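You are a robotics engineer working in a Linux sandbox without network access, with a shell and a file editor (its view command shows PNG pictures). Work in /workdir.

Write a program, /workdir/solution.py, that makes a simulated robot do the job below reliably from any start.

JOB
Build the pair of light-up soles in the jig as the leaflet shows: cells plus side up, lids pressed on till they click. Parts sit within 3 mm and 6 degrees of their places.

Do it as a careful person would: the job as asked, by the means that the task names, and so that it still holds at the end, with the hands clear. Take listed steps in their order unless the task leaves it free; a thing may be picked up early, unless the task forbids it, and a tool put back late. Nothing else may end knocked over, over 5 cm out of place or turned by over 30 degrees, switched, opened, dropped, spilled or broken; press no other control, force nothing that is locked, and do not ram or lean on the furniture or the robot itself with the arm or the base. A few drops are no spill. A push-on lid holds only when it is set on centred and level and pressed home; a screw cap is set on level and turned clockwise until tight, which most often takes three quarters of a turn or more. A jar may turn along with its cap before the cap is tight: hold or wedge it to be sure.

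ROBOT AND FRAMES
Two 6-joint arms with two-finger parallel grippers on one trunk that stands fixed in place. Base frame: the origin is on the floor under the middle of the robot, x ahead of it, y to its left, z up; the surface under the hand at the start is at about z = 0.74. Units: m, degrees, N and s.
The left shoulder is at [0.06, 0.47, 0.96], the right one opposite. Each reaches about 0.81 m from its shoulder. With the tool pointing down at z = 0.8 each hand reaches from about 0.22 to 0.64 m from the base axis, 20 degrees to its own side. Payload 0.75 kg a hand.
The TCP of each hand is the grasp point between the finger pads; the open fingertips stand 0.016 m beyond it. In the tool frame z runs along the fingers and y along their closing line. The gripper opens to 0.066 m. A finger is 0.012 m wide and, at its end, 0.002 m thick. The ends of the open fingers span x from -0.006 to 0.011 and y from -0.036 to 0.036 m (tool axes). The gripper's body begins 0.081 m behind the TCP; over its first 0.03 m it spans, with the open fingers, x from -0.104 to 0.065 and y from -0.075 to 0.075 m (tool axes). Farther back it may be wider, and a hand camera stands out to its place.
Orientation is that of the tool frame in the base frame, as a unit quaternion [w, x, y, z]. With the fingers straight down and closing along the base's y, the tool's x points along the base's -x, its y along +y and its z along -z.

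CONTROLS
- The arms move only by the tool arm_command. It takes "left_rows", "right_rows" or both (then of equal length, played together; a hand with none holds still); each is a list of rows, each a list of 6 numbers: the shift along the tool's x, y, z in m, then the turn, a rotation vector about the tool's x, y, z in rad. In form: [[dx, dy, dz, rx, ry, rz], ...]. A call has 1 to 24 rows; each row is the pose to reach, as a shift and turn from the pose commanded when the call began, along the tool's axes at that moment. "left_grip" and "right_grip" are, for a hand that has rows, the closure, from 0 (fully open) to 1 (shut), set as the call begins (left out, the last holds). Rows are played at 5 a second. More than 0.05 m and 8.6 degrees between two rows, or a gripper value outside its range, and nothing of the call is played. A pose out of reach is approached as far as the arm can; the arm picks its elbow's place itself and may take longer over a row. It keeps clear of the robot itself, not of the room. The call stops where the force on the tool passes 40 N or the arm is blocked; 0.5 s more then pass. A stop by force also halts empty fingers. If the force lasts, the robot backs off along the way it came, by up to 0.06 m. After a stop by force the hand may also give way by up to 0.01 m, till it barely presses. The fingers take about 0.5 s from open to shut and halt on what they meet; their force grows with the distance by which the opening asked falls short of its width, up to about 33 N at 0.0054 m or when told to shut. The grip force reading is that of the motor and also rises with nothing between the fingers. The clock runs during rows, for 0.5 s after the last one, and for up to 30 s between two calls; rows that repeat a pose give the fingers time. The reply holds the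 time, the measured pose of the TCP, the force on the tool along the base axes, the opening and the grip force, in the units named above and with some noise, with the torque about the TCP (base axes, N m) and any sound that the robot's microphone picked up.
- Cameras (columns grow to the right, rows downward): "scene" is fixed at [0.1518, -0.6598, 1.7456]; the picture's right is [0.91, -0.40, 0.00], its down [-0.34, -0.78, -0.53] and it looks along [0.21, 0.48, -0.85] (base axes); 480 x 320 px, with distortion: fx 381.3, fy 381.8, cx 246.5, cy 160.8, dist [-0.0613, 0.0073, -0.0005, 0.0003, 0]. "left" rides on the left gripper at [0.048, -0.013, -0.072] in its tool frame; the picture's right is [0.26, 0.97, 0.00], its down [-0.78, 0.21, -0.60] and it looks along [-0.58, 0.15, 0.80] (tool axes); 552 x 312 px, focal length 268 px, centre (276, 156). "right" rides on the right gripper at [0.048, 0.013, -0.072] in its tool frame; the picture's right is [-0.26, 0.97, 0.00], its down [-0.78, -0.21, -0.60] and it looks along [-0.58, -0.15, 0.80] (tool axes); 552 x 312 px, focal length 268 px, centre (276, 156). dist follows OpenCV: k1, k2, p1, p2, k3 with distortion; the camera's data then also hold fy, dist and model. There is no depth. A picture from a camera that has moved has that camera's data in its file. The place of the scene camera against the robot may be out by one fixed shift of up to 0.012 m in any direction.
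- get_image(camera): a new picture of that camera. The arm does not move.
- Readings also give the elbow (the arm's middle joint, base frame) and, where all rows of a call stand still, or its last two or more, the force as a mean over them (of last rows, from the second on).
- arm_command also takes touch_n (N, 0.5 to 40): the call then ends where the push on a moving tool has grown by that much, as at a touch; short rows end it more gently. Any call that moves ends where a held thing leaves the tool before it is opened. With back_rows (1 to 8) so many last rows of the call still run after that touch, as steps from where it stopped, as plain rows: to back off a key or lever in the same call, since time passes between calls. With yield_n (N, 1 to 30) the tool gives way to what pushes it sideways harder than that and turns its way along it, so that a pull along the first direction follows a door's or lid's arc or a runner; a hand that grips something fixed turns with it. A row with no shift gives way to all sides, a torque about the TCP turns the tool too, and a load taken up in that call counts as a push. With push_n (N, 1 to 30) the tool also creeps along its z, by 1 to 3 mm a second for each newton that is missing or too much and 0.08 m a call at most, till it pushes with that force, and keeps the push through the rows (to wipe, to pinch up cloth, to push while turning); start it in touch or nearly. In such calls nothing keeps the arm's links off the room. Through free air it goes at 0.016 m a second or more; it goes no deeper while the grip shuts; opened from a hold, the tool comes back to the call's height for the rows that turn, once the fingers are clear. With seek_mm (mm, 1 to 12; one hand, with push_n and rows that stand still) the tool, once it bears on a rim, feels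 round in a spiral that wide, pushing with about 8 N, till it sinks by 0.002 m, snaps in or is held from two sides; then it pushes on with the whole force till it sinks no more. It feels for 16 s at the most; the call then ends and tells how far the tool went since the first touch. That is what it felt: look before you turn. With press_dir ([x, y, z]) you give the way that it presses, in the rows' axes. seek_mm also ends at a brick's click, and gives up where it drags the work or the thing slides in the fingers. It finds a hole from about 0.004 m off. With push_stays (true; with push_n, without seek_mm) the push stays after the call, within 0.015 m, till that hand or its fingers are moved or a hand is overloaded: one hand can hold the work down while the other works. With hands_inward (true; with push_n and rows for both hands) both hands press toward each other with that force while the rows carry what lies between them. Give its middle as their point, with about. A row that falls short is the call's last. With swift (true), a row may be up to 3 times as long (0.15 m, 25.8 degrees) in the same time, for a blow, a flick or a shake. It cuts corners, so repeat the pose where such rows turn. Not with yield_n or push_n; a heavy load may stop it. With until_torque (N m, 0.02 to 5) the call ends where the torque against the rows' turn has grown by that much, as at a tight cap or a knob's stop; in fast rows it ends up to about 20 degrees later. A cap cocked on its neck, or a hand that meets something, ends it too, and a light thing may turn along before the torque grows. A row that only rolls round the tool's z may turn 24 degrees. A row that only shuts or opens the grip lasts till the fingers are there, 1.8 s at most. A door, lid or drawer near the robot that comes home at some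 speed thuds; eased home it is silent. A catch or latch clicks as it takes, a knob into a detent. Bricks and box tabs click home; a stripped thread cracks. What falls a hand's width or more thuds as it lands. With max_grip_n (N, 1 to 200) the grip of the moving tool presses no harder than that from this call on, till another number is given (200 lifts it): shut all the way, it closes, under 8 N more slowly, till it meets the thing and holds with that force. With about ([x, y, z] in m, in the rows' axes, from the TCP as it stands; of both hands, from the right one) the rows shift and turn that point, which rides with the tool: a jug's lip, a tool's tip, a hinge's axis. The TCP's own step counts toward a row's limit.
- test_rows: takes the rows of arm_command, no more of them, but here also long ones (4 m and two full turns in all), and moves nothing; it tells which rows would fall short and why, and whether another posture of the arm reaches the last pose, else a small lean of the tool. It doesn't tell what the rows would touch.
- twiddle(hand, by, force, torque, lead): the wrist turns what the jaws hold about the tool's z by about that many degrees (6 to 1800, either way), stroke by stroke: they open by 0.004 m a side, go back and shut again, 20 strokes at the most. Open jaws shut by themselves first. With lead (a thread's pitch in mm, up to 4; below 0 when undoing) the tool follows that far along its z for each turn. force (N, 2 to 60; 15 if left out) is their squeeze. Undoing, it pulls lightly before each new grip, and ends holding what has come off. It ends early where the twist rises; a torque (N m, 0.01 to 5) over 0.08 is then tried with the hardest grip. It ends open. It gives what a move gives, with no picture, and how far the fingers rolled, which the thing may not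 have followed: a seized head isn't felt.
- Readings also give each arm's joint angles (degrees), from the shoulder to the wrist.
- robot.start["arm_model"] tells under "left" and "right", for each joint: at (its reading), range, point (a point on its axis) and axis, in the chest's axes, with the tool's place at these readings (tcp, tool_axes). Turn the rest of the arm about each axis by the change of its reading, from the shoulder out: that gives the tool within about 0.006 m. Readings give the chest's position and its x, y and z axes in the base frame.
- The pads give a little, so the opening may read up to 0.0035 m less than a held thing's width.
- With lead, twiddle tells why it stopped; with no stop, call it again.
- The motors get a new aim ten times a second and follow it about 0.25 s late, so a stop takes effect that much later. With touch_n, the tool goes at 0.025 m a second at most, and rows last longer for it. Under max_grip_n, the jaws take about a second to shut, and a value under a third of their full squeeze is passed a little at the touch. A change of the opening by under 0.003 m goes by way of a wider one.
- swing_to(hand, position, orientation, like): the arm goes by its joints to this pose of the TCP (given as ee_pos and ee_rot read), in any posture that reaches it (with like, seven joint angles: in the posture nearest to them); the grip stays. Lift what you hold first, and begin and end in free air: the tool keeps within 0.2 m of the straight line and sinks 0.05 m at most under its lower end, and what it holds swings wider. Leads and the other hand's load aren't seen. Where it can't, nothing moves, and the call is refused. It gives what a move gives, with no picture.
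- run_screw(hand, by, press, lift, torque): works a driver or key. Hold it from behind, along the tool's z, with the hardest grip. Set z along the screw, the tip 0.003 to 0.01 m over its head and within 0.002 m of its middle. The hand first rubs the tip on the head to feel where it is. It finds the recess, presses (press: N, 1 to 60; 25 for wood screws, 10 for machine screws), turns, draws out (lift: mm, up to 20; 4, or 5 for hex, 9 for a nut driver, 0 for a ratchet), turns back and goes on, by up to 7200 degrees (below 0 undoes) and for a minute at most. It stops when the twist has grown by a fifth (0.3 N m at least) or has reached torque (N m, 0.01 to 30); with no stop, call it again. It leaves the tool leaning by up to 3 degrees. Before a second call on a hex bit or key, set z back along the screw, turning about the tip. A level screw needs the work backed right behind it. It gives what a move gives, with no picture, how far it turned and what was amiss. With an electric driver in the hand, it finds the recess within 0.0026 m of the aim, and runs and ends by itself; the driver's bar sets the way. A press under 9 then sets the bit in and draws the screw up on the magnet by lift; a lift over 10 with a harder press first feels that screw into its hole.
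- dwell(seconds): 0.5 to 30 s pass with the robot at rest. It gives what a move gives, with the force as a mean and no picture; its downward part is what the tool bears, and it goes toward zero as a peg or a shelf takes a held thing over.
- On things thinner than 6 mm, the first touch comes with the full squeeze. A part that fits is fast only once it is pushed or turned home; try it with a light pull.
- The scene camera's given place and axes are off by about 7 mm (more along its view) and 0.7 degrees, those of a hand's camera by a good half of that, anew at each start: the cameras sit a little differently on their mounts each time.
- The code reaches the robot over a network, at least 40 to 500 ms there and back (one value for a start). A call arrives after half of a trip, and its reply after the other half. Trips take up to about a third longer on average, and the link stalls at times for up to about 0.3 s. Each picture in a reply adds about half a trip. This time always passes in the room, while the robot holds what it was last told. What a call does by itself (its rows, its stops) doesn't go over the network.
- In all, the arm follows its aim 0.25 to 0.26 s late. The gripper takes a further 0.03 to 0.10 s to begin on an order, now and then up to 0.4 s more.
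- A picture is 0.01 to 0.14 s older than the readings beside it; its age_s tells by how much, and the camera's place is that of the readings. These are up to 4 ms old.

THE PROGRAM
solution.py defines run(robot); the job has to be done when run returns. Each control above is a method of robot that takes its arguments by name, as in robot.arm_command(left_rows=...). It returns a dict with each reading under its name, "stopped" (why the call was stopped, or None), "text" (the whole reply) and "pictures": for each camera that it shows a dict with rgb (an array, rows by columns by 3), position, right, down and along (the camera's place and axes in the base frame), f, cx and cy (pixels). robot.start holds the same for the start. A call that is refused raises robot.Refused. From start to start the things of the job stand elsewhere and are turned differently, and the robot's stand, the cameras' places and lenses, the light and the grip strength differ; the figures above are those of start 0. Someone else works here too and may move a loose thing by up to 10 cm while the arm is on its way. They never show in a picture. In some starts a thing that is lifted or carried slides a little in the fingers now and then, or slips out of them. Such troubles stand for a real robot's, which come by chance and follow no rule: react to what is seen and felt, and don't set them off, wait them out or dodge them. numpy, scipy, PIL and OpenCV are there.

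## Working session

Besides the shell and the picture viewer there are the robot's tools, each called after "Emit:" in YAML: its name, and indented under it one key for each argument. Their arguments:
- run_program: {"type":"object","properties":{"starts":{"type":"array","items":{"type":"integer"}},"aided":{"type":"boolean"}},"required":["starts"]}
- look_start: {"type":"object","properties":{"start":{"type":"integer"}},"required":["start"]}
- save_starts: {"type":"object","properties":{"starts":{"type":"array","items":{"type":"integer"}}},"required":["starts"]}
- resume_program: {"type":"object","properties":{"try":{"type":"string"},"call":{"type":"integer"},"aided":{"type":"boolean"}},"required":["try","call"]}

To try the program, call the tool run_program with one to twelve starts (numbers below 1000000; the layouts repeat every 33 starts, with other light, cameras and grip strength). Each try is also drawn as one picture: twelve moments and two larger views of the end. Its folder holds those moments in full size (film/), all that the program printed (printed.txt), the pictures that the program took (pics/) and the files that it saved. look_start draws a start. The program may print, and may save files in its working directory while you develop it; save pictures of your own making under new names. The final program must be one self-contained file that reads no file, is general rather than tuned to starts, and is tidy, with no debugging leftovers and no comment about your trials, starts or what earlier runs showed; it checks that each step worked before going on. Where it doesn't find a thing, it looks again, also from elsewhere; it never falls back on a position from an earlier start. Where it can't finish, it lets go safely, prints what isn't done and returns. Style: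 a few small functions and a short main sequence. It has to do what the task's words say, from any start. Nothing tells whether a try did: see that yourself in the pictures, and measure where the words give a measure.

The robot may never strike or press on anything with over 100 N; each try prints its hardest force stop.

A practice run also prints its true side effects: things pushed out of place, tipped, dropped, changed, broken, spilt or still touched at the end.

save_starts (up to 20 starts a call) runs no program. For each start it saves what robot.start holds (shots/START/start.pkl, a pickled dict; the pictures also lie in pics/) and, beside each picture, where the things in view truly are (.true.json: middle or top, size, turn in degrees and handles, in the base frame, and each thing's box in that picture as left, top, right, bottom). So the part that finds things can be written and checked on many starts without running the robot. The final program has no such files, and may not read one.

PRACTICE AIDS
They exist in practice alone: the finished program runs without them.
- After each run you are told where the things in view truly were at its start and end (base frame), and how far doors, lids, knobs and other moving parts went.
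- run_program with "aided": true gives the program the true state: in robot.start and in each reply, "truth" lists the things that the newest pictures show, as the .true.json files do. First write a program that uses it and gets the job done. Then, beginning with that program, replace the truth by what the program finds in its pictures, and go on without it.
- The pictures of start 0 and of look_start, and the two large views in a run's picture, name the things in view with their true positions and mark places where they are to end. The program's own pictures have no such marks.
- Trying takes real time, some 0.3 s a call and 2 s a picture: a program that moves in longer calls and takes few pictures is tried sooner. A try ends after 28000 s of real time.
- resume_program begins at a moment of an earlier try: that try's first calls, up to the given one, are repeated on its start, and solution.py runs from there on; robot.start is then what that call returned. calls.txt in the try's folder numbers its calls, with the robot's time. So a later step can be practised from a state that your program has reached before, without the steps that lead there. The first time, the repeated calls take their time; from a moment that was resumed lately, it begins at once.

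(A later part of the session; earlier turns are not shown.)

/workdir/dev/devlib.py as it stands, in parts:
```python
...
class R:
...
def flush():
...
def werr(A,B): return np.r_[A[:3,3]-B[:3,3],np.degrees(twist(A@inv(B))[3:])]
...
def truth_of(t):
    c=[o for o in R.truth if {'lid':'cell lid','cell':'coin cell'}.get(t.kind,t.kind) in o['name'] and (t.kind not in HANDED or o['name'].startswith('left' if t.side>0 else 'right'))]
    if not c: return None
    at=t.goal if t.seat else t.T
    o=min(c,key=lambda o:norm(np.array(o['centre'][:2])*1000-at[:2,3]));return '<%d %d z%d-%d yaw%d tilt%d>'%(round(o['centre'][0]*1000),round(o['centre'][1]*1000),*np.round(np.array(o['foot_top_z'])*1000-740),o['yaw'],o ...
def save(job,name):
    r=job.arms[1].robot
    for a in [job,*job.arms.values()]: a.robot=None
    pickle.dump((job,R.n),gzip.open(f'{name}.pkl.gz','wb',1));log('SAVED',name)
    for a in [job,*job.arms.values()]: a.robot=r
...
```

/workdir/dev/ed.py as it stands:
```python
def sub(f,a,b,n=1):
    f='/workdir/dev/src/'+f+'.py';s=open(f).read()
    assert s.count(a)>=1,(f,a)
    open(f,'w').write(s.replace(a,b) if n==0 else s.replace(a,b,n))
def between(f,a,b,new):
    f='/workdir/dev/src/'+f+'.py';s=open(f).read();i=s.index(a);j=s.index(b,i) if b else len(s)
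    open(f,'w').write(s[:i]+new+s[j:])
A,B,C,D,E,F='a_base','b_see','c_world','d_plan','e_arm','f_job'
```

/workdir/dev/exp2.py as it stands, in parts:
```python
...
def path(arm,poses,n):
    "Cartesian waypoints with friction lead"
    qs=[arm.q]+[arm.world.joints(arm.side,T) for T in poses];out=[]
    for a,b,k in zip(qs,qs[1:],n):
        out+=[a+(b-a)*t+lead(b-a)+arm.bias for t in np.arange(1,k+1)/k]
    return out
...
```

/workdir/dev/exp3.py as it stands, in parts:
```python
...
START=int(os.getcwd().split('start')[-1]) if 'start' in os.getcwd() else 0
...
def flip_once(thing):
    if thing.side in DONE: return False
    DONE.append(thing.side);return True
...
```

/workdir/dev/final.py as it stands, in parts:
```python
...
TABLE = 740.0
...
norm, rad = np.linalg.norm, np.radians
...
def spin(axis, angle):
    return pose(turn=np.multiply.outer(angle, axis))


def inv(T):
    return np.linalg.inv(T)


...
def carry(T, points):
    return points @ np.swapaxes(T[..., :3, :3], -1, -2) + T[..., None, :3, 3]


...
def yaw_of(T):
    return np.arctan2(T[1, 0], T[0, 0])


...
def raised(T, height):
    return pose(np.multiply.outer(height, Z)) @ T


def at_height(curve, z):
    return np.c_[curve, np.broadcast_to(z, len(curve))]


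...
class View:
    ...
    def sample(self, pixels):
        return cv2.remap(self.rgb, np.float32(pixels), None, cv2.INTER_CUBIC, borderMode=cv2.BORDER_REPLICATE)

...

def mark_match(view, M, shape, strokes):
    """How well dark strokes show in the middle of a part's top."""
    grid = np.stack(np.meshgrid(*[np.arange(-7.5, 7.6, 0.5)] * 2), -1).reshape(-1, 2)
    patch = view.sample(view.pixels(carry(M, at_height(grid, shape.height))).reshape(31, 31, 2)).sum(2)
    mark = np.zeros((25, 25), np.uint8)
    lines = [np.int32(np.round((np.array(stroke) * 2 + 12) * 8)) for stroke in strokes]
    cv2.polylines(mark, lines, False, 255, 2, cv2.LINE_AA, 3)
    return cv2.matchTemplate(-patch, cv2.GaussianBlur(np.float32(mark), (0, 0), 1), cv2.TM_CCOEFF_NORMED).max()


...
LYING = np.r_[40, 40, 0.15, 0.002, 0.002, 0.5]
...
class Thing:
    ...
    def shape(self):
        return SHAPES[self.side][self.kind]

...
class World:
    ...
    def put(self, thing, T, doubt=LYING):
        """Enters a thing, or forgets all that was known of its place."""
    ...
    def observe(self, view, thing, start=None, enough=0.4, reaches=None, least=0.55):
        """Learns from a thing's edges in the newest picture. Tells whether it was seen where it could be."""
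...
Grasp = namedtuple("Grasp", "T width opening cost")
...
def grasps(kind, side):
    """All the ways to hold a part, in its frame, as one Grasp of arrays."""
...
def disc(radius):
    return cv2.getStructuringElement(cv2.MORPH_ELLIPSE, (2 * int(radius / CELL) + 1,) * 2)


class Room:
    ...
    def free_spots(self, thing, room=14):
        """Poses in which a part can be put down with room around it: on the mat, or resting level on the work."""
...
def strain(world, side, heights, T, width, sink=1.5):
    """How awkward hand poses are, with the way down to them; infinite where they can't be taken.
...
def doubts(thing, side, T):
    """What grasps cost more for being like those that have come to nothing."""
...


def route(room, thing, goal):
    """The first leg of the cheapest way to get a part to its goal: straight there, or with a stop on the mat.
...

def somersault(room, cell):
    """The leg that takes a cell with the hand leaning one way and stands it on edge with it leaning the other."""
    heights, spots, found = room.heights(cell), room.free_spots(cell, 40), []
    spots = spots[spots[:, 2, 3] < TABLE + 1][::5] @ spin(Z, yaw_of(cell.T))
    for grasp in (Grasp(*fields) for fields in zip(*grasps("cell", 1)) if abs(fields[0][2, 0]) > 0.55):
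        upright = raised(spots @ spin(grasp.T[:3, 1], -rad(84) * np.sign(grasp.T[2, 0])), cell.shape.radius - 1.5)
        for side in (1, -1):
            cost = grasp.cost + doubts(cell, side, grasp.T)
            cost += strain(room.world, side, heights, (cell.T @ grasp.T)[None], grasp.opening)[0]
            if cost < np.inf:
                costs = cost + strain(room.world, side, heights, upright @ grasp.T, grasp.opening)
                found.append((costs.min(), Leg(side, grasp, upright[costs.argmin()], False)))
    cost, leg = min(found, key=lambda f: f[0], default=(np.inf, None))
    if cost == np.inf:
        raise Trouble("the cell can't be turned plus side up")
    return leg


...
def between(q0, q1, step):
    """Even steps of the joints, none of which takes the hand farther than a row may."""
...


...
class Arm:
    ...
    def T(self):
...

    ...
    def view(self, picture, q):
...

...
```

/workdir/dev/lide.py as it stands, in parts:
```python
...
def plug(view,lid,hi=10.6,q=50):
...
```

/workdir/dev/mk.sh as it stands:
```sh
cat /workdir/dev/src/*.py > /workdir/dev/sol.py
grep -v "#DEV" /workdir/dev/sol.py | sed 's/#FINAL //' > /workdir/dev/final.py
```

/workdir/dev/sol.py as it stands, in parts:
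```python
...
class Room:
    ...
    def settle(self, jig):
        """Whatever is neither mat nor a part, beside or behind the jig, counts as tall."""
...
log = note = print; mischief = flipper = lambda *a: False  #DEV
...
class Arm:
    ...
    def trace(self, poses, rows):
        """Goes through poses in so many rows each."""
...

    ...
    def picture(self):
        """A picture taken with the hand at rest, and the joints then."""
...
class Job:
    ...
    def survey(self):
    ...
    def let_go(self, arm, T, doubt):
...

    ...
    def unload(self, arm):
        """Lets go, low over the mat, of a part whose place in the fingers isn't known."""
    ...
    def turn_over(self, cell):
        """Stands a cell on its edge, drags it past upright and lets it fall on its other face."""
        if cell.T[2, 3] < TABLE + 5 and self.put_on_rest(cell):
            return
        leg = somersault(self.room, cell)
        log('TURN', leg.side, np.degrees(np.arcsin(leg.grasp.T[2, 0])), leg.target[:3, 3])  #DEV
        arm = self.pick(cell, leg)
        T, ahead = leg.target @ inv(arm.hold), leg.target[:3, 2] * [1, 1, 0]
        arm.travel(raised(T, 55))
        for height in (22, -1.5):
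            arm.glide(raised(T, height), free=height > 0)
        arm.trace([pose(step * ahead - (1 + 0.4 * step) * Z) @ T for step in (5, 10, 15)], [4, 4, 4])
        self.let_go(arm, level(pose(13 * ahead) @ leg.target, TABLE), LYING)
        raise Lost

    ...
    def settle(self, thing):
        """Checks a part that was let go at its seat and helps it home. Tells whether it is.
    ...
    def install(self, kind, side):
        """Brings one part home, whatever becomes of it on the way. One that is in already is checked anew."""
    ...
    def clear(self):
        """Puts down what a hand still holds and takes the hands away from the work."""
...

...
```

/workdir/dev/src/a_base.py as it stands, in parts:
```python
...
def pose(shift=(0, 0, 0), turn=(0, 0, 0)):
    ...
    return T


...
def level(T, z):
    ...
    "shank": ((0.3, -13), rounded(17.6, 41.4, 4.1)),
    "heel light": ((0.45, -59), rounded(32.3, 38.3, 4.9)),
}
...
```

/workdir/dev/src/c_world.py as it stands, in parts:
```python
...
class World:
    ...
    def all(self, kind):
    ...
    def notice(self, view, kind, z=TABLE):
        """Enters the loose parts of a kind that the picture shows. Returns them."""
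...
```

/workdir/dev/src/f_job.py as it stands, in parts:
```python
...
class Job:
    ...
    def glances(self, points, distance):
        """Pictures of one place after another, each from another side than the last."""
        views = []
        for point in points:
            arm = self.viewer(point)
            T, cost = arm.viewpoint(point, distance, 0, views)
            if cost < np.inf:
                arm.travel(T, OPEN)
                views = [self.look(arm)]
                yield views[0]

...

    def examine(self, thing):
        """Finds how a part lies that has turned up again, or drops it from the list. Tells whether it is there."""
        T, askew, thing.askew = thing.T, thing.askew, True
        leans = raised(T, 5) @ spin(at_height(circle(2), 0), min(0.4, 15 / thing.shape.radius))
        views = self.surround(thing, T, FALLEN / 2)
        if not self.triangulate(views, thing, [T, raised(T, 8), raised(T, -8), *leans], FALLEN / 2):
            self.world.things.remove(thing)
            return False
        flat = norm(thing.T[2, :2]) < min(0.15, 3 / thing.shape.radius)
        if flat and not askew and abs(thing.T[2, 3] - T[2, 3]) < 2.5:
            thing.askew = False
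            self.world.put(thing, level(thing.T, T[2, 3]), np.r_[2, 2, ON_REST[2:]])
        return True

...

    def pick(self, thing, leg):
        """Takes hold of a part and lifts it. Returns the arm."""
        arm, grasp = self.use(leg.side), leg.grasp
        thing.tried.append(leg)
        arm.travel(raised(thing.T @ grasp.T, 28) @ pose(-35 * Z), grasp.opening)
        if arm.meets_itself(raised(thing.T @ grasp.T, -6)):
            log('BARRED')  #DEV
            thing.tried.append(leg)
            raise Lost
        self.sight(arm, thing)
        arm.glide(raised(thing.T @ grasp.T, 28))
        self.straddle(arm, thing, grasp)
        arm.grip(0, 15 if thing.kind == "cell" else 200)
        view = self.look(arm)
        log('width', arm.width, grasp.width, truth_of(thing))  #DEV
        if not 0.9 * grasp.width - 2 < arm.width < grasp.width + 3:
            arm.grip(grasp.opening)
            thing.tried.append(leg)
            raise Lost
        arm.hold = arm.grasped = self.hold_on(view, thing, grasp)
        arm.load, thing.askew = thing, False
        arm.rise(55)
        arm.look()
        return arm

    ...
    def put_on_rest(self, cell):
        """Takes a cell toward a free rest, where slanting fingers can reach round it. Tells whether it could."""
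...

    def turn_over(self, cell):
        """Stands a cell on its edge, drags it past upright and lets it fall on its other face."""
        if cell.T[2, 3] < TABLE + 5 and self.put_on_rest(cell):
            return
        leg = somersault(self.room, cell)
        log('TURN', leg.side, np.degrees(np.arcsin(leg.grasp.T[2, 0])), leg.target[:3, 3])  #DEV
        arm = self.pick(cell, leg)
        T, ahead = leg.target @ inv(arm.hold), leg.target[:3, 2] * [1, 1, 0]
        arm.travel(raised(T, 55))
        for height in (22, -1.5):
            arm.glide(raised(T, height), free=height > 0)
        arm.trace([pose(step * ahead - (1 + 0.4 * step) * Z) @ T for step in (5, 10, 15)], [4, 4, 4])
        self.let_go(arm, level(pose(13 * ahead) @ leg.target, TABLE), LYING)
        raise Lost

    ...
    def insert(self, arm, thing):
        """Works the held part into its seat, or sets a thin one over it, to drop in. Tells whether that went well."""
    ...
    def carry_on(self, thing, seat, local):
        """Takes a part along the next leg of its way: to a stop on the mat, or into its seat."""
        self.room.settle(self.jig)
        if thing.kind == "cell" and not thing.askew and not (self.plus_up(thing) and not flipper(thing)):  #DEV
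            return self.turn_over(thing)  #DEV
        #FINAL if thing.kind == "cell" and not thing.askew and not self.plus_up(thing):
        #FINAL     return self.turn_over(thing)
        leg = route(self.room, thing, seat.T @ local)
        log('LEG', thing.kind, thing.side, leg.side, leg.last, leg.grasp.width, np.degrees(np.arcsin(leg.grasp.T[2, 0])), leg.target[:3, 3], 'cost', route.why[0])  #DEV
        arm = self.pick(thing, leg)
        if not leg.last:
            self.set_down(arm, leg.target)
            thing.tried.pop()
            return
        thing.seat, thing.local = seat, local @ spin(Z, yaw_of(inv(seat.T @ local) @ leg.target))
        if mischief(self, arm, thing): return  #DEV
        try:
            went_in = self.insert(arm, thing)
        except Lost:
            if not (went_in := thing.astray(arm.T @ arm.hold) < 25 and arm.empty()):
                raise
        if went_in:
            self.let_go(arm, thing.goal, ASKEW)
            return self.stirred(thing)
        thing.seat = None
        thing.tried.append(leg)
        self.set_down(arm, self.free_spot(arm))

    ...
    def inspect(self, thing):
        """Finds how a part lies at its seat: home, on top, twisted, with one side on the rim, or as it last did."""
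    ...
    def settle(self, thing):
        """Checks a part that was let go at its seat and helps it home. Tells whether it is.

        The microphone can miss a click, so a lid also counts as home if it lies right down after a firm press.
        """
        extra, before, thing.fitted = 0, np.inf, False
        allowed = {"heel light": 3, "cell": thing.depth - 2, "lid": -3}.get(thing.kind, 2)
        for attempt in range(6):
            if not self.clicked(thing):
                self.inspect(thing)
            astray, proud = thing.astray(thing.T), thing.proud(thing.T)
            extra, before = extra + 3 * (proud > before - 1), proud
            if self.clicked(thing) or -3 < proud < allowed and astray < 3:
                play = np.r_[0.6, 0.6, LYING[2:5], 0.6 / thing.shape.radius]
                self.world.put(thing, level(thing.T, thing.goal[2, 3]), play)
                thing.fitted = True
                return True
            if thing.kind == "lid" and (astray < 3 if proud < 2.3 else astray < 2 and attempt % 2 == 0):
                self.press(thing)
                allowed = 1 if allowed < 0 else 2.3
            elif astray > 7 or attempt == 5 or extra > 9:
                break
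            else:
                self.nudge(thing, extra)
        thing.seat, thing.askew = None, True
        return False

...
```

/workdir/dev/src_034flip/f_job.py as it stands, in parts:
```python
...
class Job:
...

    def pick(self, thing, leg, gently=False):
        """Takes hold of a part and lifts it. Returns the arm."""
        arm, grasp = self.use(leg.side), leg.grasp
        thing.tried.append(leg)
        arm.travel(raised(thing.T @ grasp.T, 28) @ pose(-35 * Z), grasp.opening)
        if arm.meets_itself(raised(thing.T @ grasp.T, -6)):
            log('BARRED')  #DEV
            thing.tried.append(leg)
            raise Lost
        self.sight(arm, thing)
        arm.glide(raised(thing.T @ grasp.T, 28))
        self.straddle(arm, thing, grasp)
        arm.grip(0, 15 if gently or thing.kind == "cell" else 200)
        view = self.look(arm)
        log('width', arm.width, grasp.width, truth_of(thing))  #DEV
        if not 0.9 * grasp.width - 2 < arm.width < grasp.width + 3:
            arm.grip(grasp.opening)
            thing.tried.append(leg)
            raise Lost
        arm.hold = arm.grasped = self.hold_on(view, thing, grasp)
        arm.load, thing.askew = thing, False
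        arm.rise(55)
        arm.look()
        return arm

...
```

```bash
cd /workdir; cat > dev/e30.py <<'EOF'
import sys; sys.path.insert(0,'/workdir/dev')
from ed import *
sub(B,'''def mark_match(view''','''def plug_contrast(view, lid):
    """How clearly a dark ring shows on a lid, whose top is plain while its underside bears a plug."""
    rings = np.arange(6, 10.6, 0.5)[:, None, None] * spin(Z, np.arange(48) * np.pi / 24)[:, :2, 0]
    pixels = view.pixels(carry(inv(view.camera) @ lid.T, at_height(rings.reshape(-1, 2), lid.shape.height)))
    light = np.log(view.sample(pixels.reshape(-1, 48, 2)).sum(2).clip(0) + 30)
    return np.percentile((light[:-3] - light[3:]).max(0), 65)


def mark_match(view''')
between(D,'def somersault(room, cell):','            if cost < np.inf:\n                costs = cost + strain(room.world, side, heights, upright','''def somersault(room, disc):
    """The leg that takes a disc with the hand leaning one way and stands it on edge with it leaning the other."""
    heights, spots, found = room.heights(disc), room.free_spots(disc, 40), []
    spots = spots[spots[:, 2, 3] < TABLE + 1][::5] @ spin(Z, yaw_of(disc.T))
    for grasp in (Grasp(*fields) for fields in zip(*grasps(disc.kind, 1)) if abs(fields[0][2, 0]) > 0.55):
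        upright = raised(spots @ spin(grasp.T[:3, 1], -rad(84) * np.sign(grasp.T[2, 0])), disc.shape.radius - 1.5)
        for side in (1, -1):
            cost = grasp.cost + doubts(disc, side, grasp.T)
            cost += strain(room.world, side, heights, (disc.T @ grasp.T)[None], grasp.opening)[0]
''')
sub(D,'''"the cell can't be turned plus side up"''','''f"the {disc.kind} can't be turned over"''')
sub(F,'''    def examine(self, thing):''','''    def plug_up(self, lid):
        """Looks whether a lid lies upside down, and once more if it seems to."""
        views = (view for view in self.glances([lid.top] * 3, 140) if lid.seat or self.world.observe(view, lid))
        views = (log('PLUG', plug_contrast(view, lid), truth_of(lid)) or view for view in views)  #DEV
        rings = (plug_contrast(view, lid) > 0.15 for view in views)
        return next(rings, False) and next(rings, True)

    def examine(self, thing):''')
sub(F,'def pick(self, thing, leg):','def pick(self, thing, leg, gently=False):')
sub(F,'15 if thing.kind == "cell" else 200','15 if gently or thing.kind == "cell" else 200')
between(F,'    def turn_over(self, cell):',"        log('TURN'",'''    def turn_over(self, disc):
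        """Stands a cell or a lid on its edge, drags it past upright and lets it fall on its other face."""
        if disc.kind == "cell" and disc.T[2, 3] < TABLE + 5 and self.put_on_rest(disc):
            return
        leg = somersault(self.room, disc)
''')
sub(F,'''        arm = self.pick(cell, leg)
        T, ahead''','''        arm = self.pick(disc, leg, gently=True)
        T, ahead''')
sub(F,'''        leg = route(self.room, thing, seat.T @ local)
''','''        if thing.kind == "lid" and not thing.askew and self.plug_up(thing):
            self.world.put(thing, raised(thing.T, -thing.shape.foot), np.r_[3, 3, LYING[2:]])
            return self.turn_over(thing)
        if thing.kind == "lid" and not thing.askew and flipper(thing): return self.turn_over(thing)  #DEV
        leg = route(self.room, thing, seat.T @ local)
''')
sub(F,'''                self.inspect(thing)
            astray, proud''','''                self.inspect(thing)
                if thing.kind == "lid" and attempt == 0 and self.plug_up(thing):
                    break
            astray, proud''')
EOF
python3 dev/e30.py && sh dev/mk.sh && diff dev/final_034.py dev/final.py; awk 'length>120' dev/final.py; grep -n "^LYING" dev/src/*.py; ls runs/03[12]_start*/cell-1.pkl.gz runs/02[89]_start*/cell-1.pkl.gz 2>/dev/null; grep -n "def search" -A14 dev/src/f_job.py | head -3; cat dev/exp6.py
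```

```text
448a449,456
> def plug_contrast(view, lid):
>     """How clearly a dark ring shows on a lid, whose top is plain while its underside bears a plug."""
>     rings = np.arange(6, 10.6, 0.5)[:, None, None] * spin(Z, np.arange(48) * np.pi / 24)[:, :2, 0]
>     pixels = view.pixels(carry(inv(view.camera) @ lid.T, at_height(rings.reshape(-1, 2), lid.shape.height)))
>     light = np.log(view.sample(pixels.reshape(-1, 48, 2)).sum(2).clip(0) + 30)
>     return np.percentile((light[:-3] - light[3:]).max(0), 65)
> 
> 
971,976c979,984
< def somersault(room, cell):
<     """The leg that takes a cell with the hand leaning one way and stands it on edge with it leaning the other."""
<     heights, spots, found = room.heights(cell), room.free_spots(cell, 40), []
<     spots = spots[spots[:, 2, 3] < TABLE + 1][::5] @ spin(Z, yaw_of(cell.T))
<     for grasp in (Grasp(*fields) for fields in zip(*grasps("cell", 1)) if abs(fields[0][2, 0]) > 0.55):
<         upright = raised(spots @ spin(grasp.T[:3, 1], -rad(84) * np.sign(grasp.T[2, 0])), cell.shape.radius - 1.5)
---
> def somersault(room, disc):
>     """The leg that takes a disc with the hand leaning one way and stands it on edge with it leaning the other."""
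>     heights, spots, found = room.heights(disc), room.free_spots(disc, 40), []
>     spots = spots[spots[:, 2, 3] < TABLE + 1][::5] @ spin(Z, yaw_of(disc.T))
>     for grasp in (Grasp(*fields) for fields in zip(*grasps(disc.kind, 1)) if abs(fields[0][2, 0]) > 0.55):
>         upright = raised(spots @ spin(grasp.T[:3, 1], -rad(84) * np.sign(grasp.T[2, 0])), disc.shape.radius - 1.5)
978,979c986,987
<             cost = grasp.cost + doubts(cell, side, grasp.T)
<             cost += strain(room.world, side, heights, (cell.T @ grasp.T)[None], grasp.opening)[0]
---
>             cost = grasp.cost + doubts(disc, side, grasp.T)
>             cost += strain(room.world, side, heights, (disc.T @ grasp.T)[None], grasp.opening)[0]
985c993
<         raise Trouble("the cell can't be turned plus side up")
---
>         raise Trouble(f"the {disc.kind} can't be turned over")
1362a1371,1376
>     def plug_up(self, lid):
>         """Looks whether a lid lies upside down, and once more if it seems to."""
>         views = (view for view in self.glances([lid.top] * 3, 140) if lid.seat or self.world.observe(view, lid))
>         rings = (plug_contrast(view, lid) > 0.15 for view in views)
>         return next(rings, False) and next(rings, True)
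> 
1449c1463
<     def pick(self, thing, leg):
---
>     def pick(self, thing, leg, gently=False):
1460c1474
<         arm.grip(0, 15 if thing.kind == "cell" else 200)
---
>         arm.grip(0, 15 if gently or thing.kind == "cell" else 200)
1515,1517c1529,1531
<     def turn_over(self, cell):
<         """Stands a cell on its edge, drags it past upright and lets it fall on its other face."""
<         if cell.T[2, 3] < TABLE + 5 and self.put_on_rest(cell):
---
>     def turn_over(self, disc):
>         """Stands a cell or a lid on its edge, drags it past upright and lets it fall on its other face."""
>         if disc.kind == "cell" and disc.T[2, 3] < TABLE + 5 and self.put_on_rest(disc):
1519,1520c1533,1534
<         leg = somersault(self.room, cell)
<         arm = self.pick(cell, leg)
---
>         leg = somersault(self.room, disc)
>         arm = self.pick(disc, leg, gently=True)
1593a1608,1610
>         if thing.kind == "lid" and not thing.askew and self.plug_up(thing):
>             self.world.put(thing, raised(thing.T, -thing.shape.foot), np.r_[3, 3, LYING[2:]])
>             return self.turn_over(thing)
1707a1725,1726
>                 if thing.kind == "lid" and attempt == 0 and self.plug_up(thing):
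>                     break
dev/src/c_world.py:8:LYING = np.r_[40, 40, 0.15, 0.002, 0.002, 0.5]
runs/029_start68/cell-1.pkl.gz
runs/029_start72/cell-1.pkl.gz
runs/029_start73/cell-1.pkl.gz
runs/029_start76/cell-1.pkl.gz
runs/029_start79/cell-1.pkl.gz
runs/029_start87/cell-1.pkl.gz
runs/029_start90/cell-1.pkl.gz
runs/029_start91/cell-1.pkl.gz
runs/029_start93/cell-1.pkl.gz
runs/029_start94/cell-1.pkl.gz
runs/029_start96/cell-1.pkl.gz
runs/029_start97/cell-1.pkl.gz
runs/031_start133/cell-1.pkl.gz
runs/031_start142/cell-1.pkl.gz
210:    def search(self, kind, side, near):
211-        """Looks for a part that is missing, from the place where it was last known outward."""
212-        known = set(self.loose(kind, side))
from exp3 import *
def off_release(job,arm,thing):
    if thing.kind!='shank' or getattr(thing,'teased',0): return False
    thing.teased=1;a=rng.choice([0,np.pi,0,np.pi,0.8,2.3,-0.8,-2.3,1.57,-1.57])+rng.normal(0,.15);r=rng.uniform(2.8,5)
    G=thing.goal@pose((r*np.cos(a),r*np.sin(a),0),rng.normal(0,.04)*Z)
    arm.travel(raised(G,thing.depth+50)@inv(arm.hold))
    for h in(22,0):
        job.look(arm);arm.glide(raised(G,thing.depth+h)@inv(arm.hold),free=h>0)
    job.look(arm);log('TEASE',thing.kind,deg(twist(inv(thing.goal)@arm.T@arm.hold)))
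    job.let_go(arm,thing.goal,ASKEW);return True
def shanks(robot):
    sol.mischief=off_release
    job=Job(R(robot));job.survey();save(job,'survey')
    for i,kind in enumerate(('outsole','midsole','ball cushion','shank','shank')):
        for side in (1,-1):
            if i==4: log('RECHECK',kind,side)
            try: job.install(kind,side)
            except Trouble as e: log('TROUBLE',kind,side,e,show=True);job.clear()
            except Exception: log('CRASH',traceback.format_exc()[-700:],show=True);job.clear()
            finally: flush()
            if i<4: save(job,f'{kind}{side}'.replace(' ',''))
    log('SAVED','recheck');job.clear()
```

```bash
cd /workdir; cat > dev/exp8.py <<'EOF'
from exp3 import *
def lids(robot):
    sol.flipper=lambda t: t.kind=='lid' and flip_once(t)
    fitted=Job.fitted;Job.fitted=lambda j,k,s: [1] if k=='cell' else fitted(j,k,s)
    if START in (141,143):
        plug=Job.plug_up;blind=[-1]
        def once(j,t):
            r=plug(j,t)
            if r and not t.seat and t.side in blind: blind.remove(t.side);log('LET THROUGH');return False
            return r
        Job.plug_up=once
    job=Job(R(robot));job.survey();save(job,'survey')
    for kind in ('outsole','midsole','heel light','lid'):
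        for side in (1,-1):
            try: job.install(kind,side)
            except Trouble as e: log('TROUBLE',kind,side,e,show=True);job.clear()
            except Exception: log('CRASH',traceback.format_exc()[-700:],show=True);job.clear()
            finally: flush()
            save(job,f'{kind}{side}'.replace(' ',''))
    job.clear()
EOF
cat > solution.py <<'EOF'
import sys; sys.path.insert(0,'/workdir/dev')
from exp8 import *
def run(robot):
    lids(robot)
EOF
python3 -c "import solution"
```

```text
(no output)
```

Emit:
run_program:
  starts: [135,138,141,143,149]
  aided: true

```text
start 135: the program ran to its end; ended at 942 s after 598 calls; force stops 0; side effects: none; picture: runs/039_start135/film.png
truly, at the start (base frame, m): left outsole middle [0.41, 0.457, 0.747], turned -10.0 degrees; left midsole middle [0.491, -0.137, 0.749], turned 84.0 degrees; left ball cushion middle [0.719, 0.276, 0.744], turned -178.0 degrees; left toe cushion middle [0.554, -0.26, 0.744], turned 161.0 degrees; shank middle [0.473, 0.616, 0.744], turned -106.0 degrees; heel light middle [0.733, 0.402, 0.748], turned -19.0 degrees; coin cell middle [0.546, 0.525, 0.758], turned -96.0 degrees; right outsole middle [0.584, 0.006, 0.747], turned 93.0 degrees; right midsole middle [0.581, 0.406, 0.749], turned -82.0 degrees; right ball cushion middle [0.401, -0.013, 0.744], turned 178.0 degrees; right toe cushion middle [0.352, 0.236, 0.744], turned -52.0 degrees; shank middle [0.573, -0.324, 0.744], turned -151.0 degrees; heel light middle [0.356, -0.124, 0.748], turned -89.0 degrees; coin cell middle [0.689, -0.173, 0.758], turned -55.0 degrees; cell lid middle [0.65, 0.543, 0.745], turned 83.0 degrees; cell lid middle [0.486, -0.28, 0.745], turned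 145.0 degrees
truly, at the end (base frame, m): left outsole middle [0.536, 0.227, 0.755], turned -90.0 degrees; left midsole middle [0.536, 0.227, 0.761], turned -89.0 degrees; left ball cushion middle [0.719, 0.276, 0.744], turned -178.0 degrees; left toe cushion middle [0.554, -0.26, 0.744], turned 161.0 degrees; shank middle [0.473, 0.616, 0.744], turned -106.0 degrees; heel light middle [0.478, 0.225, 0.76], turned -90.0 degrees; coin cell middle [0.546, 0.525, 0.758], turned -96.0 degrees; right outsole middle [0.535, 0.122, 0.755], turned -90.0 degrees; right midsole middle [0.535, 0.122, 0.761], turned -90.0 degrees; right ball cushion middle [0.401, -0.013, 0.744], turned 178.0 degrees; heel light middle [0.476, 0.121, 0.76], turned -89.0 degrees; coin cell middle [0.689, -0.173, 0.758], turned -55.0 degrees; cell lid middle [0.478, 0.225, 0.77], turned -109.0 degrees; cell lid middle [0.476, 0.121, 0.77], turned -159.0 degrees; cell rest middle [0.546, 0.525, 0.748], turned -96.0 degrees; football boot of junior size middle [0.535, -0.79, 0.774], turned 98.0 degrees

start 138: the program ran to its end; ended at 1119 s after 789 calls; force stops 0; side effects: none; picture: runs/039_start138/film.png
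truly, at the start (base frame, m): left outsole middle [0.448, 0.257, 0.747], turned -79.0 degrees; left midsole middle [0.438, -0.225, 0.749], turned -91.0 degrees; left ball cushion middle [0.339, 0.488, 0.744], turned 175.0 degrees; left toe cushion middle [0.304, -0.112, 0.744], turned 110.0 degrees; shank middle [0.509, 0.557, 0.744], turned -117.0 degrees; heel light middle [0.435, 0.524, 0.748], turned 74.0 degrees; coin cell middle [0.714, 0.349, 0.758], turned -95.0 degrees; right outsole middle [0.559, -0.102, 0.747], turned 96.0 degrees; right midsole middle [0.502, 0.408, 0.749], turned -119.0 degrees; right ball cushion middle [0.318, 0.094, 0.744], turned -49.0 degrees; right toe cushion middle [0.35, 0.357, 0.744], turned -170.0 degrees; shank middle [0.426, -0.334, 0.744], turned 1.0 degrees; heel light middle [0.425, -0.102, 0.748], turned -177.0 degrees; coin cell middle [0.527, -0.326, 0.758], turned -52.0 degrees; cell lid middle [0.28, 0.292, 0.745], turned 85.0 degrees; cell lid middle [0.297, -0.304, 0.745], turned 75.0 degrees
truly, at the end (base frame, m): left outsole middle [0.485, 0.127, 0.755], turned -90.0 degrees; left midsole middle [0.486, 0.127, 0.761], turned -89.0 degrees; left ball cushion middle [0.339, 0.488, 0.744], turned 175.0 degrees; left toe cushion middle [0.304, -0.112, 0.744], turned 110.0 degrees; shank middle [0.509, 0.557, 0.744], turned -117.0 degrees; heel light middle [0.427, 0.126, 0.76], turned -89.0 degrees; coin cell middle [0.714, 0.349, 0.758], turned -95.0 degrees; right outsole middle [0.485, 0.022, 0.755], turned -90.0 degrees; right midsole middle [0.485, 0.022, 0.761], turned -90.0 degrees; right ball cushion middle [0.318, 0.094, 0.744], turned -49.0 degrees; right toe cushion middle [0.35, 0.357, 0.744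], turned -170.0 degrees; shank middle [0.426, -0.334, 0.744], turned 1.0 degrees; heel light middle [0.426, 0.022, 0.76], turned -91.0 degrees; coin cell middle [0.527, -0.326, 0.758], turned -52.0 degrees; cell lid middle [0.496, 0.326, 0.753], turned 127.0 degrees; cell lid middle [0.427, 0.126, 0.77], turned 12.0 degrees
TROUBLE lid -1 no lid is to be found

start 141: the program ran to its end; ended at 801 s after 484 calls; force stops 0; side effects: none; picture: runs/039_start141/film.png
truly, at the start (base frame, m): left outsole middle [0.349, 0.237, 0.747], turned -70.0 degrees; left midsole middle [0.508, -0.3, 0.749], turned -79.0 degrees; left ball cushion middle [0.319, -0.165, 0.744], turned -24.0 degrees; left toe cushion middle [0.263, -0.074, 0.744], turned 44.0 degrees; shank middle [0.5, 0.349, 0.744], turned 141.0 degrees; heel light middle [0.359, 0.496, 0.748], turned -155.0 degrees; coin cell middle [0.511, 0.436, 0.758], turned -97.0 degrees; right outsole middle [0.529, -0.152, 0.747], turned -100.0 degrees; right midsole middle [0.708, 0.301, 0.749], turned 93.0 degrees; right ball cushion middle [0.266, 0.02, 0.744], turned 2.0 degrees; right toe cushion middle [0.543, 0.277, 0.744], turned 166.0 degrees; shank middle [0.596, -0.394, 0.744], turned -163.0 degrees; heel light middle [0.361, -0.275, 0.748], turned -108.0 degrees; coin cell middle [0.652, -0.326, 0.758], turned -81.0 degrees; cell lid middle [0.427, 0.522, 0.745], turned -13.0 degrees; cell lid middle [0.238, -0.229, 0.745], turned -53.0 degrees
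truly, at the end (base frame, m): left outsole middle [0.436, 0.078, 0.755], turned -90.0 degrees; left midsole middle [0.436, 0.078, 0.761], turned -90.0 degrees; left toe cushion middle [0.263, -0.074, 0.744], turned 44.0 degrees; heel light middle [0.377, 0.078, 0.76], turned -92.0 degrees; right outsole middle [0.435, -0.028, 0.755], turned -90.0 degrees; right midsole middle [0.435, -0.028, 0.761], turned -90.0 degrees; right ball cushion middle [0.266, 0.02, 0.744], turned 2.0 degrees; right toe cushion middle [0.543, 0.277, 0.744], turned 166.0 degrees; shank middle [0.596, -0.394, 0.744], turned -163.0 degrees; heel light middle [0.376, -0.028, 0.76], turned 90.0 degrees; coin cell middle [0.652, -0.326, 0.758], turned -81.0 degrees; cell lid middle [0.377, 0.078, 0.77], turned 57.0 degrees; cell lid middle [0.51, -0.303, 0.753], turned -124.0 degrees; cell rest middle [0.511, 0.436, 0.748], turned -97.0 degrees; cell rest middle [0.652, -0.326, 0.748], turned -81.0 degrees
TROUBLE lid -1 no lid is to be found

start 143: the program ran to its end; ended at 1105 s after 597 calls; force stops 0; side effects: none; picture: runs/039_start143/film.png
truly, at the start (base frame, m): left outsole middle [0.487, 0.209, 0.747], turned -93.0 degrees; left midsole middle [0.32, -0.313, 0.749], turned -83.0 degrees; left ball cushion middle [0.316, 0.257, 0.744], turned 51.0 degrees; left toe cushion middle [0.311, -0.141, 0.744], turned -130.0 degrees; shank middle [0.241, 0.078, 0.744], turned 121.0 degrees; heel light middle [0.251, 0.341, 0.748], turned -122.0 degrees; coin cell middle [0.639, 0.414, 0.758], turned -72.0 degrees; right outsole middle [0.462, -0.162, 0.747], turned -92.0 degrees; right midsole middle [0.47, 0.322, 0.749], turned -95.0 degrees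; right ball cushion middle [0.247, -0.03, 0.744], turned -11.0 degrees; right toe cushion middle [0.4, 0.427, 0.744], turned 135.0 degrees; shank middle [0.465, -0.449, 0.744], turned 152.0 degrees; heel light middle [0.63, -0.391, 0.748], turned -10.0 degrees; coin cell middle [0.506, -0.331, 0.758], turned -63.0 degrees; cell lid middle [0.473, 0.465, 0.745], turned 21.0 degrees; cell lid middle [0.607, -0.145, 0.745], turned 93.0 degrees
truly, at the end (base frame, m): left midsole middle [0.436, 0.076, 0.761], turned -90.0 degrees; left ball cushion middle [0.316, 0.257, 0.744], turned 51.0 degrees; left toe cushion middle [0.311, -0.141, 0.744], turned -130.0 degrees; shank middle [0.241, 0.078, 0.744], turned 121.0 degrees; right outsole middle [0.435, -0.028, 0.755], turned -90.0 degrees; right midsole middle [0.435, -0.028, 0.761], turned -90.0 degrees; right ball cushion middle [0.247, -0.03, 0.744], turned -11.0 degrees; right toe cushion middle [0.4, 0.427, 0.744], turned 135.0 degrees; shank middle [0.465, -0.449, 0.744], turned 152.0 degrees; heel light middle [0.377, -0.028, 0.76], turned -90.0 degrees; cell lid middle [0.528, 0.423, 0.753], turned -39.0 degrees; cell rest middle [0.506, -0.331, 0.748], turned -63.0 degrees; cell rest middle [0.639, 0.414, 0.748], turned -72.0 degrees
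TROUBLE lid -1 no lid is to be found

start 149: the program ran to its end; ended at 969 s after 565 calls; force stops 0; side effects: none; picture: runs/039_start149/film.png
truly, at the start (base frame, m): left outsole middle [0.458, 0.218, 0.747], turned -90.0 degrees; left midsole middle [0.676, -0.222, 0.749], turned 92.0 degrees; left ball cushion middle [0.261, 0.183, 0.744], turned 82.0 degrees; left toe cushion middle [0.439, -0.293, 0.744], turned 100.0 degrees; shank middle [0.536, 0.489, 0.744], turned 109.0 degrees; heel light middle [0.335, 0.429, 0.748], turned 3.0 degrees; coin cell middle [0.434, 0.47, 0.758], turned -53.0 degrees; right outsole middle [0.43, -0.157, 0.747], turned -98.0 degrees; right midsole middle [0.429, 0.327, 0.749], turned -97.0 degrees; right ball cushion middle [0.246, -0.275, 0.744], turned 161.0 degrees; right toe cushion middle [0.257, 0.441, 0.744], turned -68.0 degrees; shank middle [0.243, 0.089, 0.744], turned -62.0 degrees; heel light middle [0.357, -0.473, 0.748], turned -9.0 degrees; coin cell middle [0.456, -0.378, 0.758], turned -57.0 degrees; cell lid middle [0.689, -0.397, 0.745], turned 35.0 degrees; cell rest middle [0.456, -0.378, 0.748], turned -57.0 degrees
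truly, at the end (base frame, m): left outsole middle [0.435, 0.078, 0.755], turned -90.0 degrees; left midsole middle [0.435, 0.077, 0.761], turned -89.0 degrees; left ball cushion middle [0.261, 0.183, 0.744], turned 82.0 degrees; left toe cushion middle [0.439, -0.293, 0.744], turned 100.0 degrees; shank middle [0.536, 0.489, 0.744], turned 109.0 degrees; heel light middle [0.377, 0.076, 0.76], turned 90.0 degrees; right outsole middle [0.436, -0.028, 0.755], turned -90.0 degrees; right midsole middle [0.437, -0.028, 0.761], turned -90.0 degrees; right toe cushion middle [0.257, 0.441, 0.744], turned -68.0 degrees; shank middle [0.243, 0.089, 0.744], turned -62.0 degrees; heel light middle [0.378, -0.028, 0.76], turned -90.0 degrees; coin cell middle [0.456, -0.378, 0.758], turned -57.0 degrees; cell lid middle [0.377, 0.076, 0.77], turned -151.0 degrees; cell lid middle [0.378, -0.028, 0.77], turned -160.0 degrees; cell rest middle [0.434, 0.47, 0.748], turned -53.0 degrees; cell rest middle [0.456, -0.378, 0.748], turned -57.0 degrees
```

```bash
cd /workdir; cp dev/final_034.py solution.py; for s in 135 138 141 143 149; do echo "== $s"; awk '/SAVED heellight-1/{f=1} f' runs/039_start$s/log.txt | grep "PLUG\|TURN\|LOST\|LEG\|THROUGH\|heard\|width\|TROUBLE\|SAVED" | sed 's/^\[\([0-9]*\) [0-9]*\]/\1/; s/ cost.*//; s/yaw[-0-9]* //; s/  */ /g' | cut -c1-70 | tr '\n' ';'; echo; done
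```

```text
== 135
310 SAVED heellight-1;313 PLUG 0.02551272 <650 543 z0-9 tilt0>;313 TURN 1 36.00 [420. 410. 751.1];324 width 24.40 25.30 <652 541 z0-10 tilt0>;332 LOST lid <430 427 z0-10 tilt180>;361 LEG lid 1 1 False 25.29 6.00 [460. 310. 740.];371 width 24.10 25.29 <397 366 z0-10 tilt180>;382 PLUG 0.37699428 <460 315 z0-10 tilt180>;390 PLUG 0.40648615 <460 315 z0-10 tilt180>;390 TURN 1 36.00 [480. 435. 751.1];399 width 24.90 25.29 <462 315 z0-10 tilt179>;407 LOST lid <472 409 z0-10 tilt0>;423 PLUG 0.024355387 <472 409 z0-10 tilt0>;423 LEG lid 1 1 True 25.29 6.00 [475.9 219.2 765.2];432 width 24.10 25.29 <471 407 z-1-11 tilt3>;441 REPLY None ['heard: snap'];443 SAVED lid1;447 PLUG 0.020782612 <486 -280 z0-9 tilt0>;447 TURN -1 36.00 [ 340. -115. 751.1];460 width 24.40 25.29 <486 -280 z0-10 tilt0>;468 LOST lid <357 -133 z0-10 tilt180>;482 LEG lid -1 -1 False 25.30 6.00 [320. 10. 740.];494 width 23.90 25.30 <357 -133 z0-10 tilt180>;505 PLUG 0.56420213 <323 14 z0-10 tilt180>;509 PLUG 0.62115276 <323 14 z0-10 tilt180>;509 TURN -1 36.00 [ 460. -365. 751.1];518 width 24.30 25.30 <323 14 z0-11 tilt179>;526 LOST lid <458 -328 z0-10 tilt0>;542 PLUG 0.032547973 <458 -328 z0-10 tilt0>;542 LEG lid -1 -1 False 25.30 6.00 [320. -15. 740.];558 width 23.70 25.30 <457 -327 z0-10 tilt0>;569 PLUG 0.054810237 <325 -11 z0-10 tilt0>;569 LEG lid -1 1 True 25.29 6.00 [473.2 115.7 764.7];580 width 24.20 25.29 <324 -11 z0-10 tilt0>;592 REPLY None ['heard: snap'];594 SAVED lid-1;
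== 138
431 SAVED heellight-1;436 PLUG 0.05972909 <280 292 z0-9 tilt0>;436 TURN 1 36.00 [500. 335. 751.1];452 width 24.50 25.29 <279 293 z0-10 tilt1>;461 LOST lid <496 326 z-5-30 tilt90>;595 PLUG 0.04317074 <297 -304 z0-9 tilt0>;595 LEG lid 1 -1 False 25.30 6.00 [320. -15. 740.];607 width 24.20 25.30 <297 -301 z0-11 tilt3>;622 PLUG 0.039277125 <325 -15 z0-10 tilt0>;622 LEG lid 1 1 True 25.29 6.00 [425.2 125.9 764.9];637 width 24.10 25.29 <325 -16 z0-10 tilt0>;669 PLUG 0.028187584 <426 126 z26-36 tilt0>;676 REPLY None ['heard: snap'];678 SAVED lid1;784 TROUBLE lid -1 no lid is to be found;787 SAVED lid-1;
== 141
291 SAVED heellight-1;294 PLUG 0.03896551 <427 522 z0-9 tilt0>;294 TURN 1 36.00 [440. 185. 751.1];305 width 24.40 25.30 <429 522 z0-10 tilt1>;314 LOST lid <439 175 z0-10 tilt0>;331 PLUG 0.037773967 <439 175 z0-10 tilt0>;331 LEG lid 1 1 True 25.29 6.00 [376. 70.8 765.2];341 width 24.20 25.29 <441 176 z0-10 tilt1>;354 REPLY None ['heard: snap'];356 SAVED lid1;361 PLUG 0.018402051 <238 -229 z0-9 tilt0>;361 TURN -1 36.00 [ 520. -315. 751.1];371 width 24.50 25.29 <239 -226 z0-10 tilt0>;379 LOST lid <510 -303 z-5-31 tilt90>;479 TROUBLE lid -1 no lid is to be found;482 SAVED lid-1;
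== 143
272 SAVED heellight-1;276 PLUG 0.013242721 <473 465 z0-9 tilt0>;276 TURN 1 36.00 [420. 285. 751.1];286 width 24.90 25.30 <474 465 z0-10 tilt2>;294 LOST lid <426 308 z0-10 tilt180>;306 LEG lid 1 1 False 25.30 6.00 [280. 110. 740.];320 width 23.80 25.30 <426 309 z0-10 tilt180>;333 PLUG 0.75086486 <278 111 z1-11 tilt180>;340 PLUG 0.8326254 <278 111 z1-11 tilt180>;340 TURN 1 36.00 [540. 435. 751.1];351 width 24.90 25.30 <278 111 z0-10 tilt180>;360 LOST lid <528 423 z-5-31 tilt90>;447 PLUG 0.015281081 <607 -145 z0-9 tilt0>;447 LEG lid 1 -1 True 25.29 18.00 [379.4 76.6 765.3];456 width 24.20 25.29 <607 -142 z0-10 tilt2>;477 PLUG 0.04088535 <377 75 z26-36 tilt0>;486 REPLY None ['heard: snap'];487 SAVED lid1;591 TROUBLE lid -1 no lid is to be found;595 SAVED lid-1;
== 149
289 SAVED heellight-1;293 PLUG 0.017101502 <600 481 z0-9 tilt0>;293 TURN 1 36.00 [400. 235. 751.1];304 width 24.80 25.29 <601 481 z0-10 tilt0>;312 LOST lid <401 258 z0-10 tilt180>;324 LEG lid 1 1 False 25.29 6.00 [360. 185. 740.];336 width 24.40 25.29 <401 259 z0-10 tilt180>;350 PLUG 0.77185977 <355 185 z0-10 tilt180>;353 TURN 1 36.00 [480. 385. 751.1];366 width 24.40 25.29 <352 186 z0-10 tilt180>;374 LOST lid <455 362 z0-10 tilt0>;390 PLUG 0.02243018 <455 362 z0-10 tilt0>;390 LEG lid 1 1 True 25.29 6.00 [381.2 75.4 765.2];399 width 24.10 25.29 <456 362 z0-10 tilt0>;420 PLUG 0.03269563 <377 77 z26-36 tilt0>;429 REPLY None ['heard: snap'];430 SAVED lid1;436 PLUG 0.018133473 <689 -397 z0-9 tilt0>;436 TURN -1 36.00 [ 300. -165. 751.1];457 width 24.30 25.30 <689 -396 z0-10 tilt0>;465 LOST lid <314 -170 z0-10 tilt180>;477 LEG lid -1 -1 False 25.30 6.00 [ 340. -115. 740.];486 width 24.20 25.30 <313 -173 z0-10 tilt180>;497 PLUG 0.55398077 <336 -117 z0-10 tilt180>;504 PLUG 0.792203 <336 -117 z0-10 tilt180>;504 TURN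 -1 36.00 [ 560. -390. 751.1];517 width 24.30 25.30 <334 -118 z0-10 tilt180>;525 LOST lid <537 -371 z0-10 tilt0>;542 PLUG 0.020017266 <537 -371 z0-10 tilt0>;542 LEG lid -1 -1 True 25.29 6.00 [382. -28.9 765.3];552 width 24.00 25.29 <538 -371 z0-10 tilt0>;561 REPLY None ['heard: snap'];563 SAVED lid-1;
```

```bash
cd /workdir; python3 - <<'EOF'
import sys; sys.path.insert(0,'/workdir/dev')
from ed import *
sub(F,'''        arm.trace([pose(step * ahead - (1 + 0.4 * step) * Z) @ T for step in (5, 10, 15)], [4, 4, 4])
        self.let_go(arm, level(pose(13 * ahead) @ leg.target, TABLE), LYING)
''','''        steps = (5, 10, 15) if disc.kind == "cell" else (7, 14, 21)
        arm.trace([pose(step * ahead - (1 + 0.4 * step) * Z) @ T for step in steps], [4, 4, 4])
        arm.picture(); log('DRAGGED', werr(arm.T, T)[:3], truth_of(disc))  #DEV
        self.let_go(arm, level(pose((steps[-1] - 2) * ahead) @ leg.target, TABLE), LYING)
''')
EOF
sh dev/mk.sh; cat > dev/exp9.py <<'EOF'
from exp3 import *
def through(job):
    plug=Job.plug_up;state=dict(blind=True)
    sol.flipper=lambda t: t.kind=='lid' and state['blind']
    fitted=Job.fitted;Job.fitted=lambda j,k,s: [1] if k=='cell' else fitted(j,k,s)
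    def once(j,t):
        r=plug(j,t)
        if r and not t.seat and state['blind']: state['blind']=False;state['skip']=True
        if t.seat: state['skip']=False
        if state.get('skip'): log('LET THROUGH');return False
        return r
    Job.plug_up=once
    for kind in ('outsole','midsole','heel light','lid'): job.install(kind,1)
def flips(job):
    job.room.settle(job.jig);t=job.world.all('lid')[START%2]
    for i in range(6):
        t.askew=False;job.world.put(t,level(t.T,TABLE),np.r_[3,3,LYING[2:]])
        if job.plug_up(t): job.world.put(t,raised(t.T,-t.shape.foot),np.r_[3,3,LYING[2:]])
        try: job.turn_over(t)
        except Lost: pass
        if job.busy.load: job.unload(job.busy)
        log('LOST',truth_of(t));job.world.things.remove(t);known=set(job.world.all('lid'));new=[]
        for v in job.glances([t.top]*3,280):
            new=[x for x in job.world.notice(v,'lid') if x not in known]
            if new: break
        if not new and not known: return
        t=(new or list(known))[0];job.examine(t)
def lids(robot):
    job=Job(R(robot));job.survey()
    try: (through if START in (143,149) else flips)(job)
    except Trouble as e: log('TROUBLE',e,show=True)
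    except Exception: log('CRASH',traceback.format_exc()[-500:],show=True)
    flush();job.clear()
EOF
cat > solution.py <<'EOF'
import sys; sys.path.insert(0,'/workdir/dev')
from exp9 import *
def run(robot):
    lids(robot)
EOF
python3 -c "import solution"
```

```text
(no output)
```

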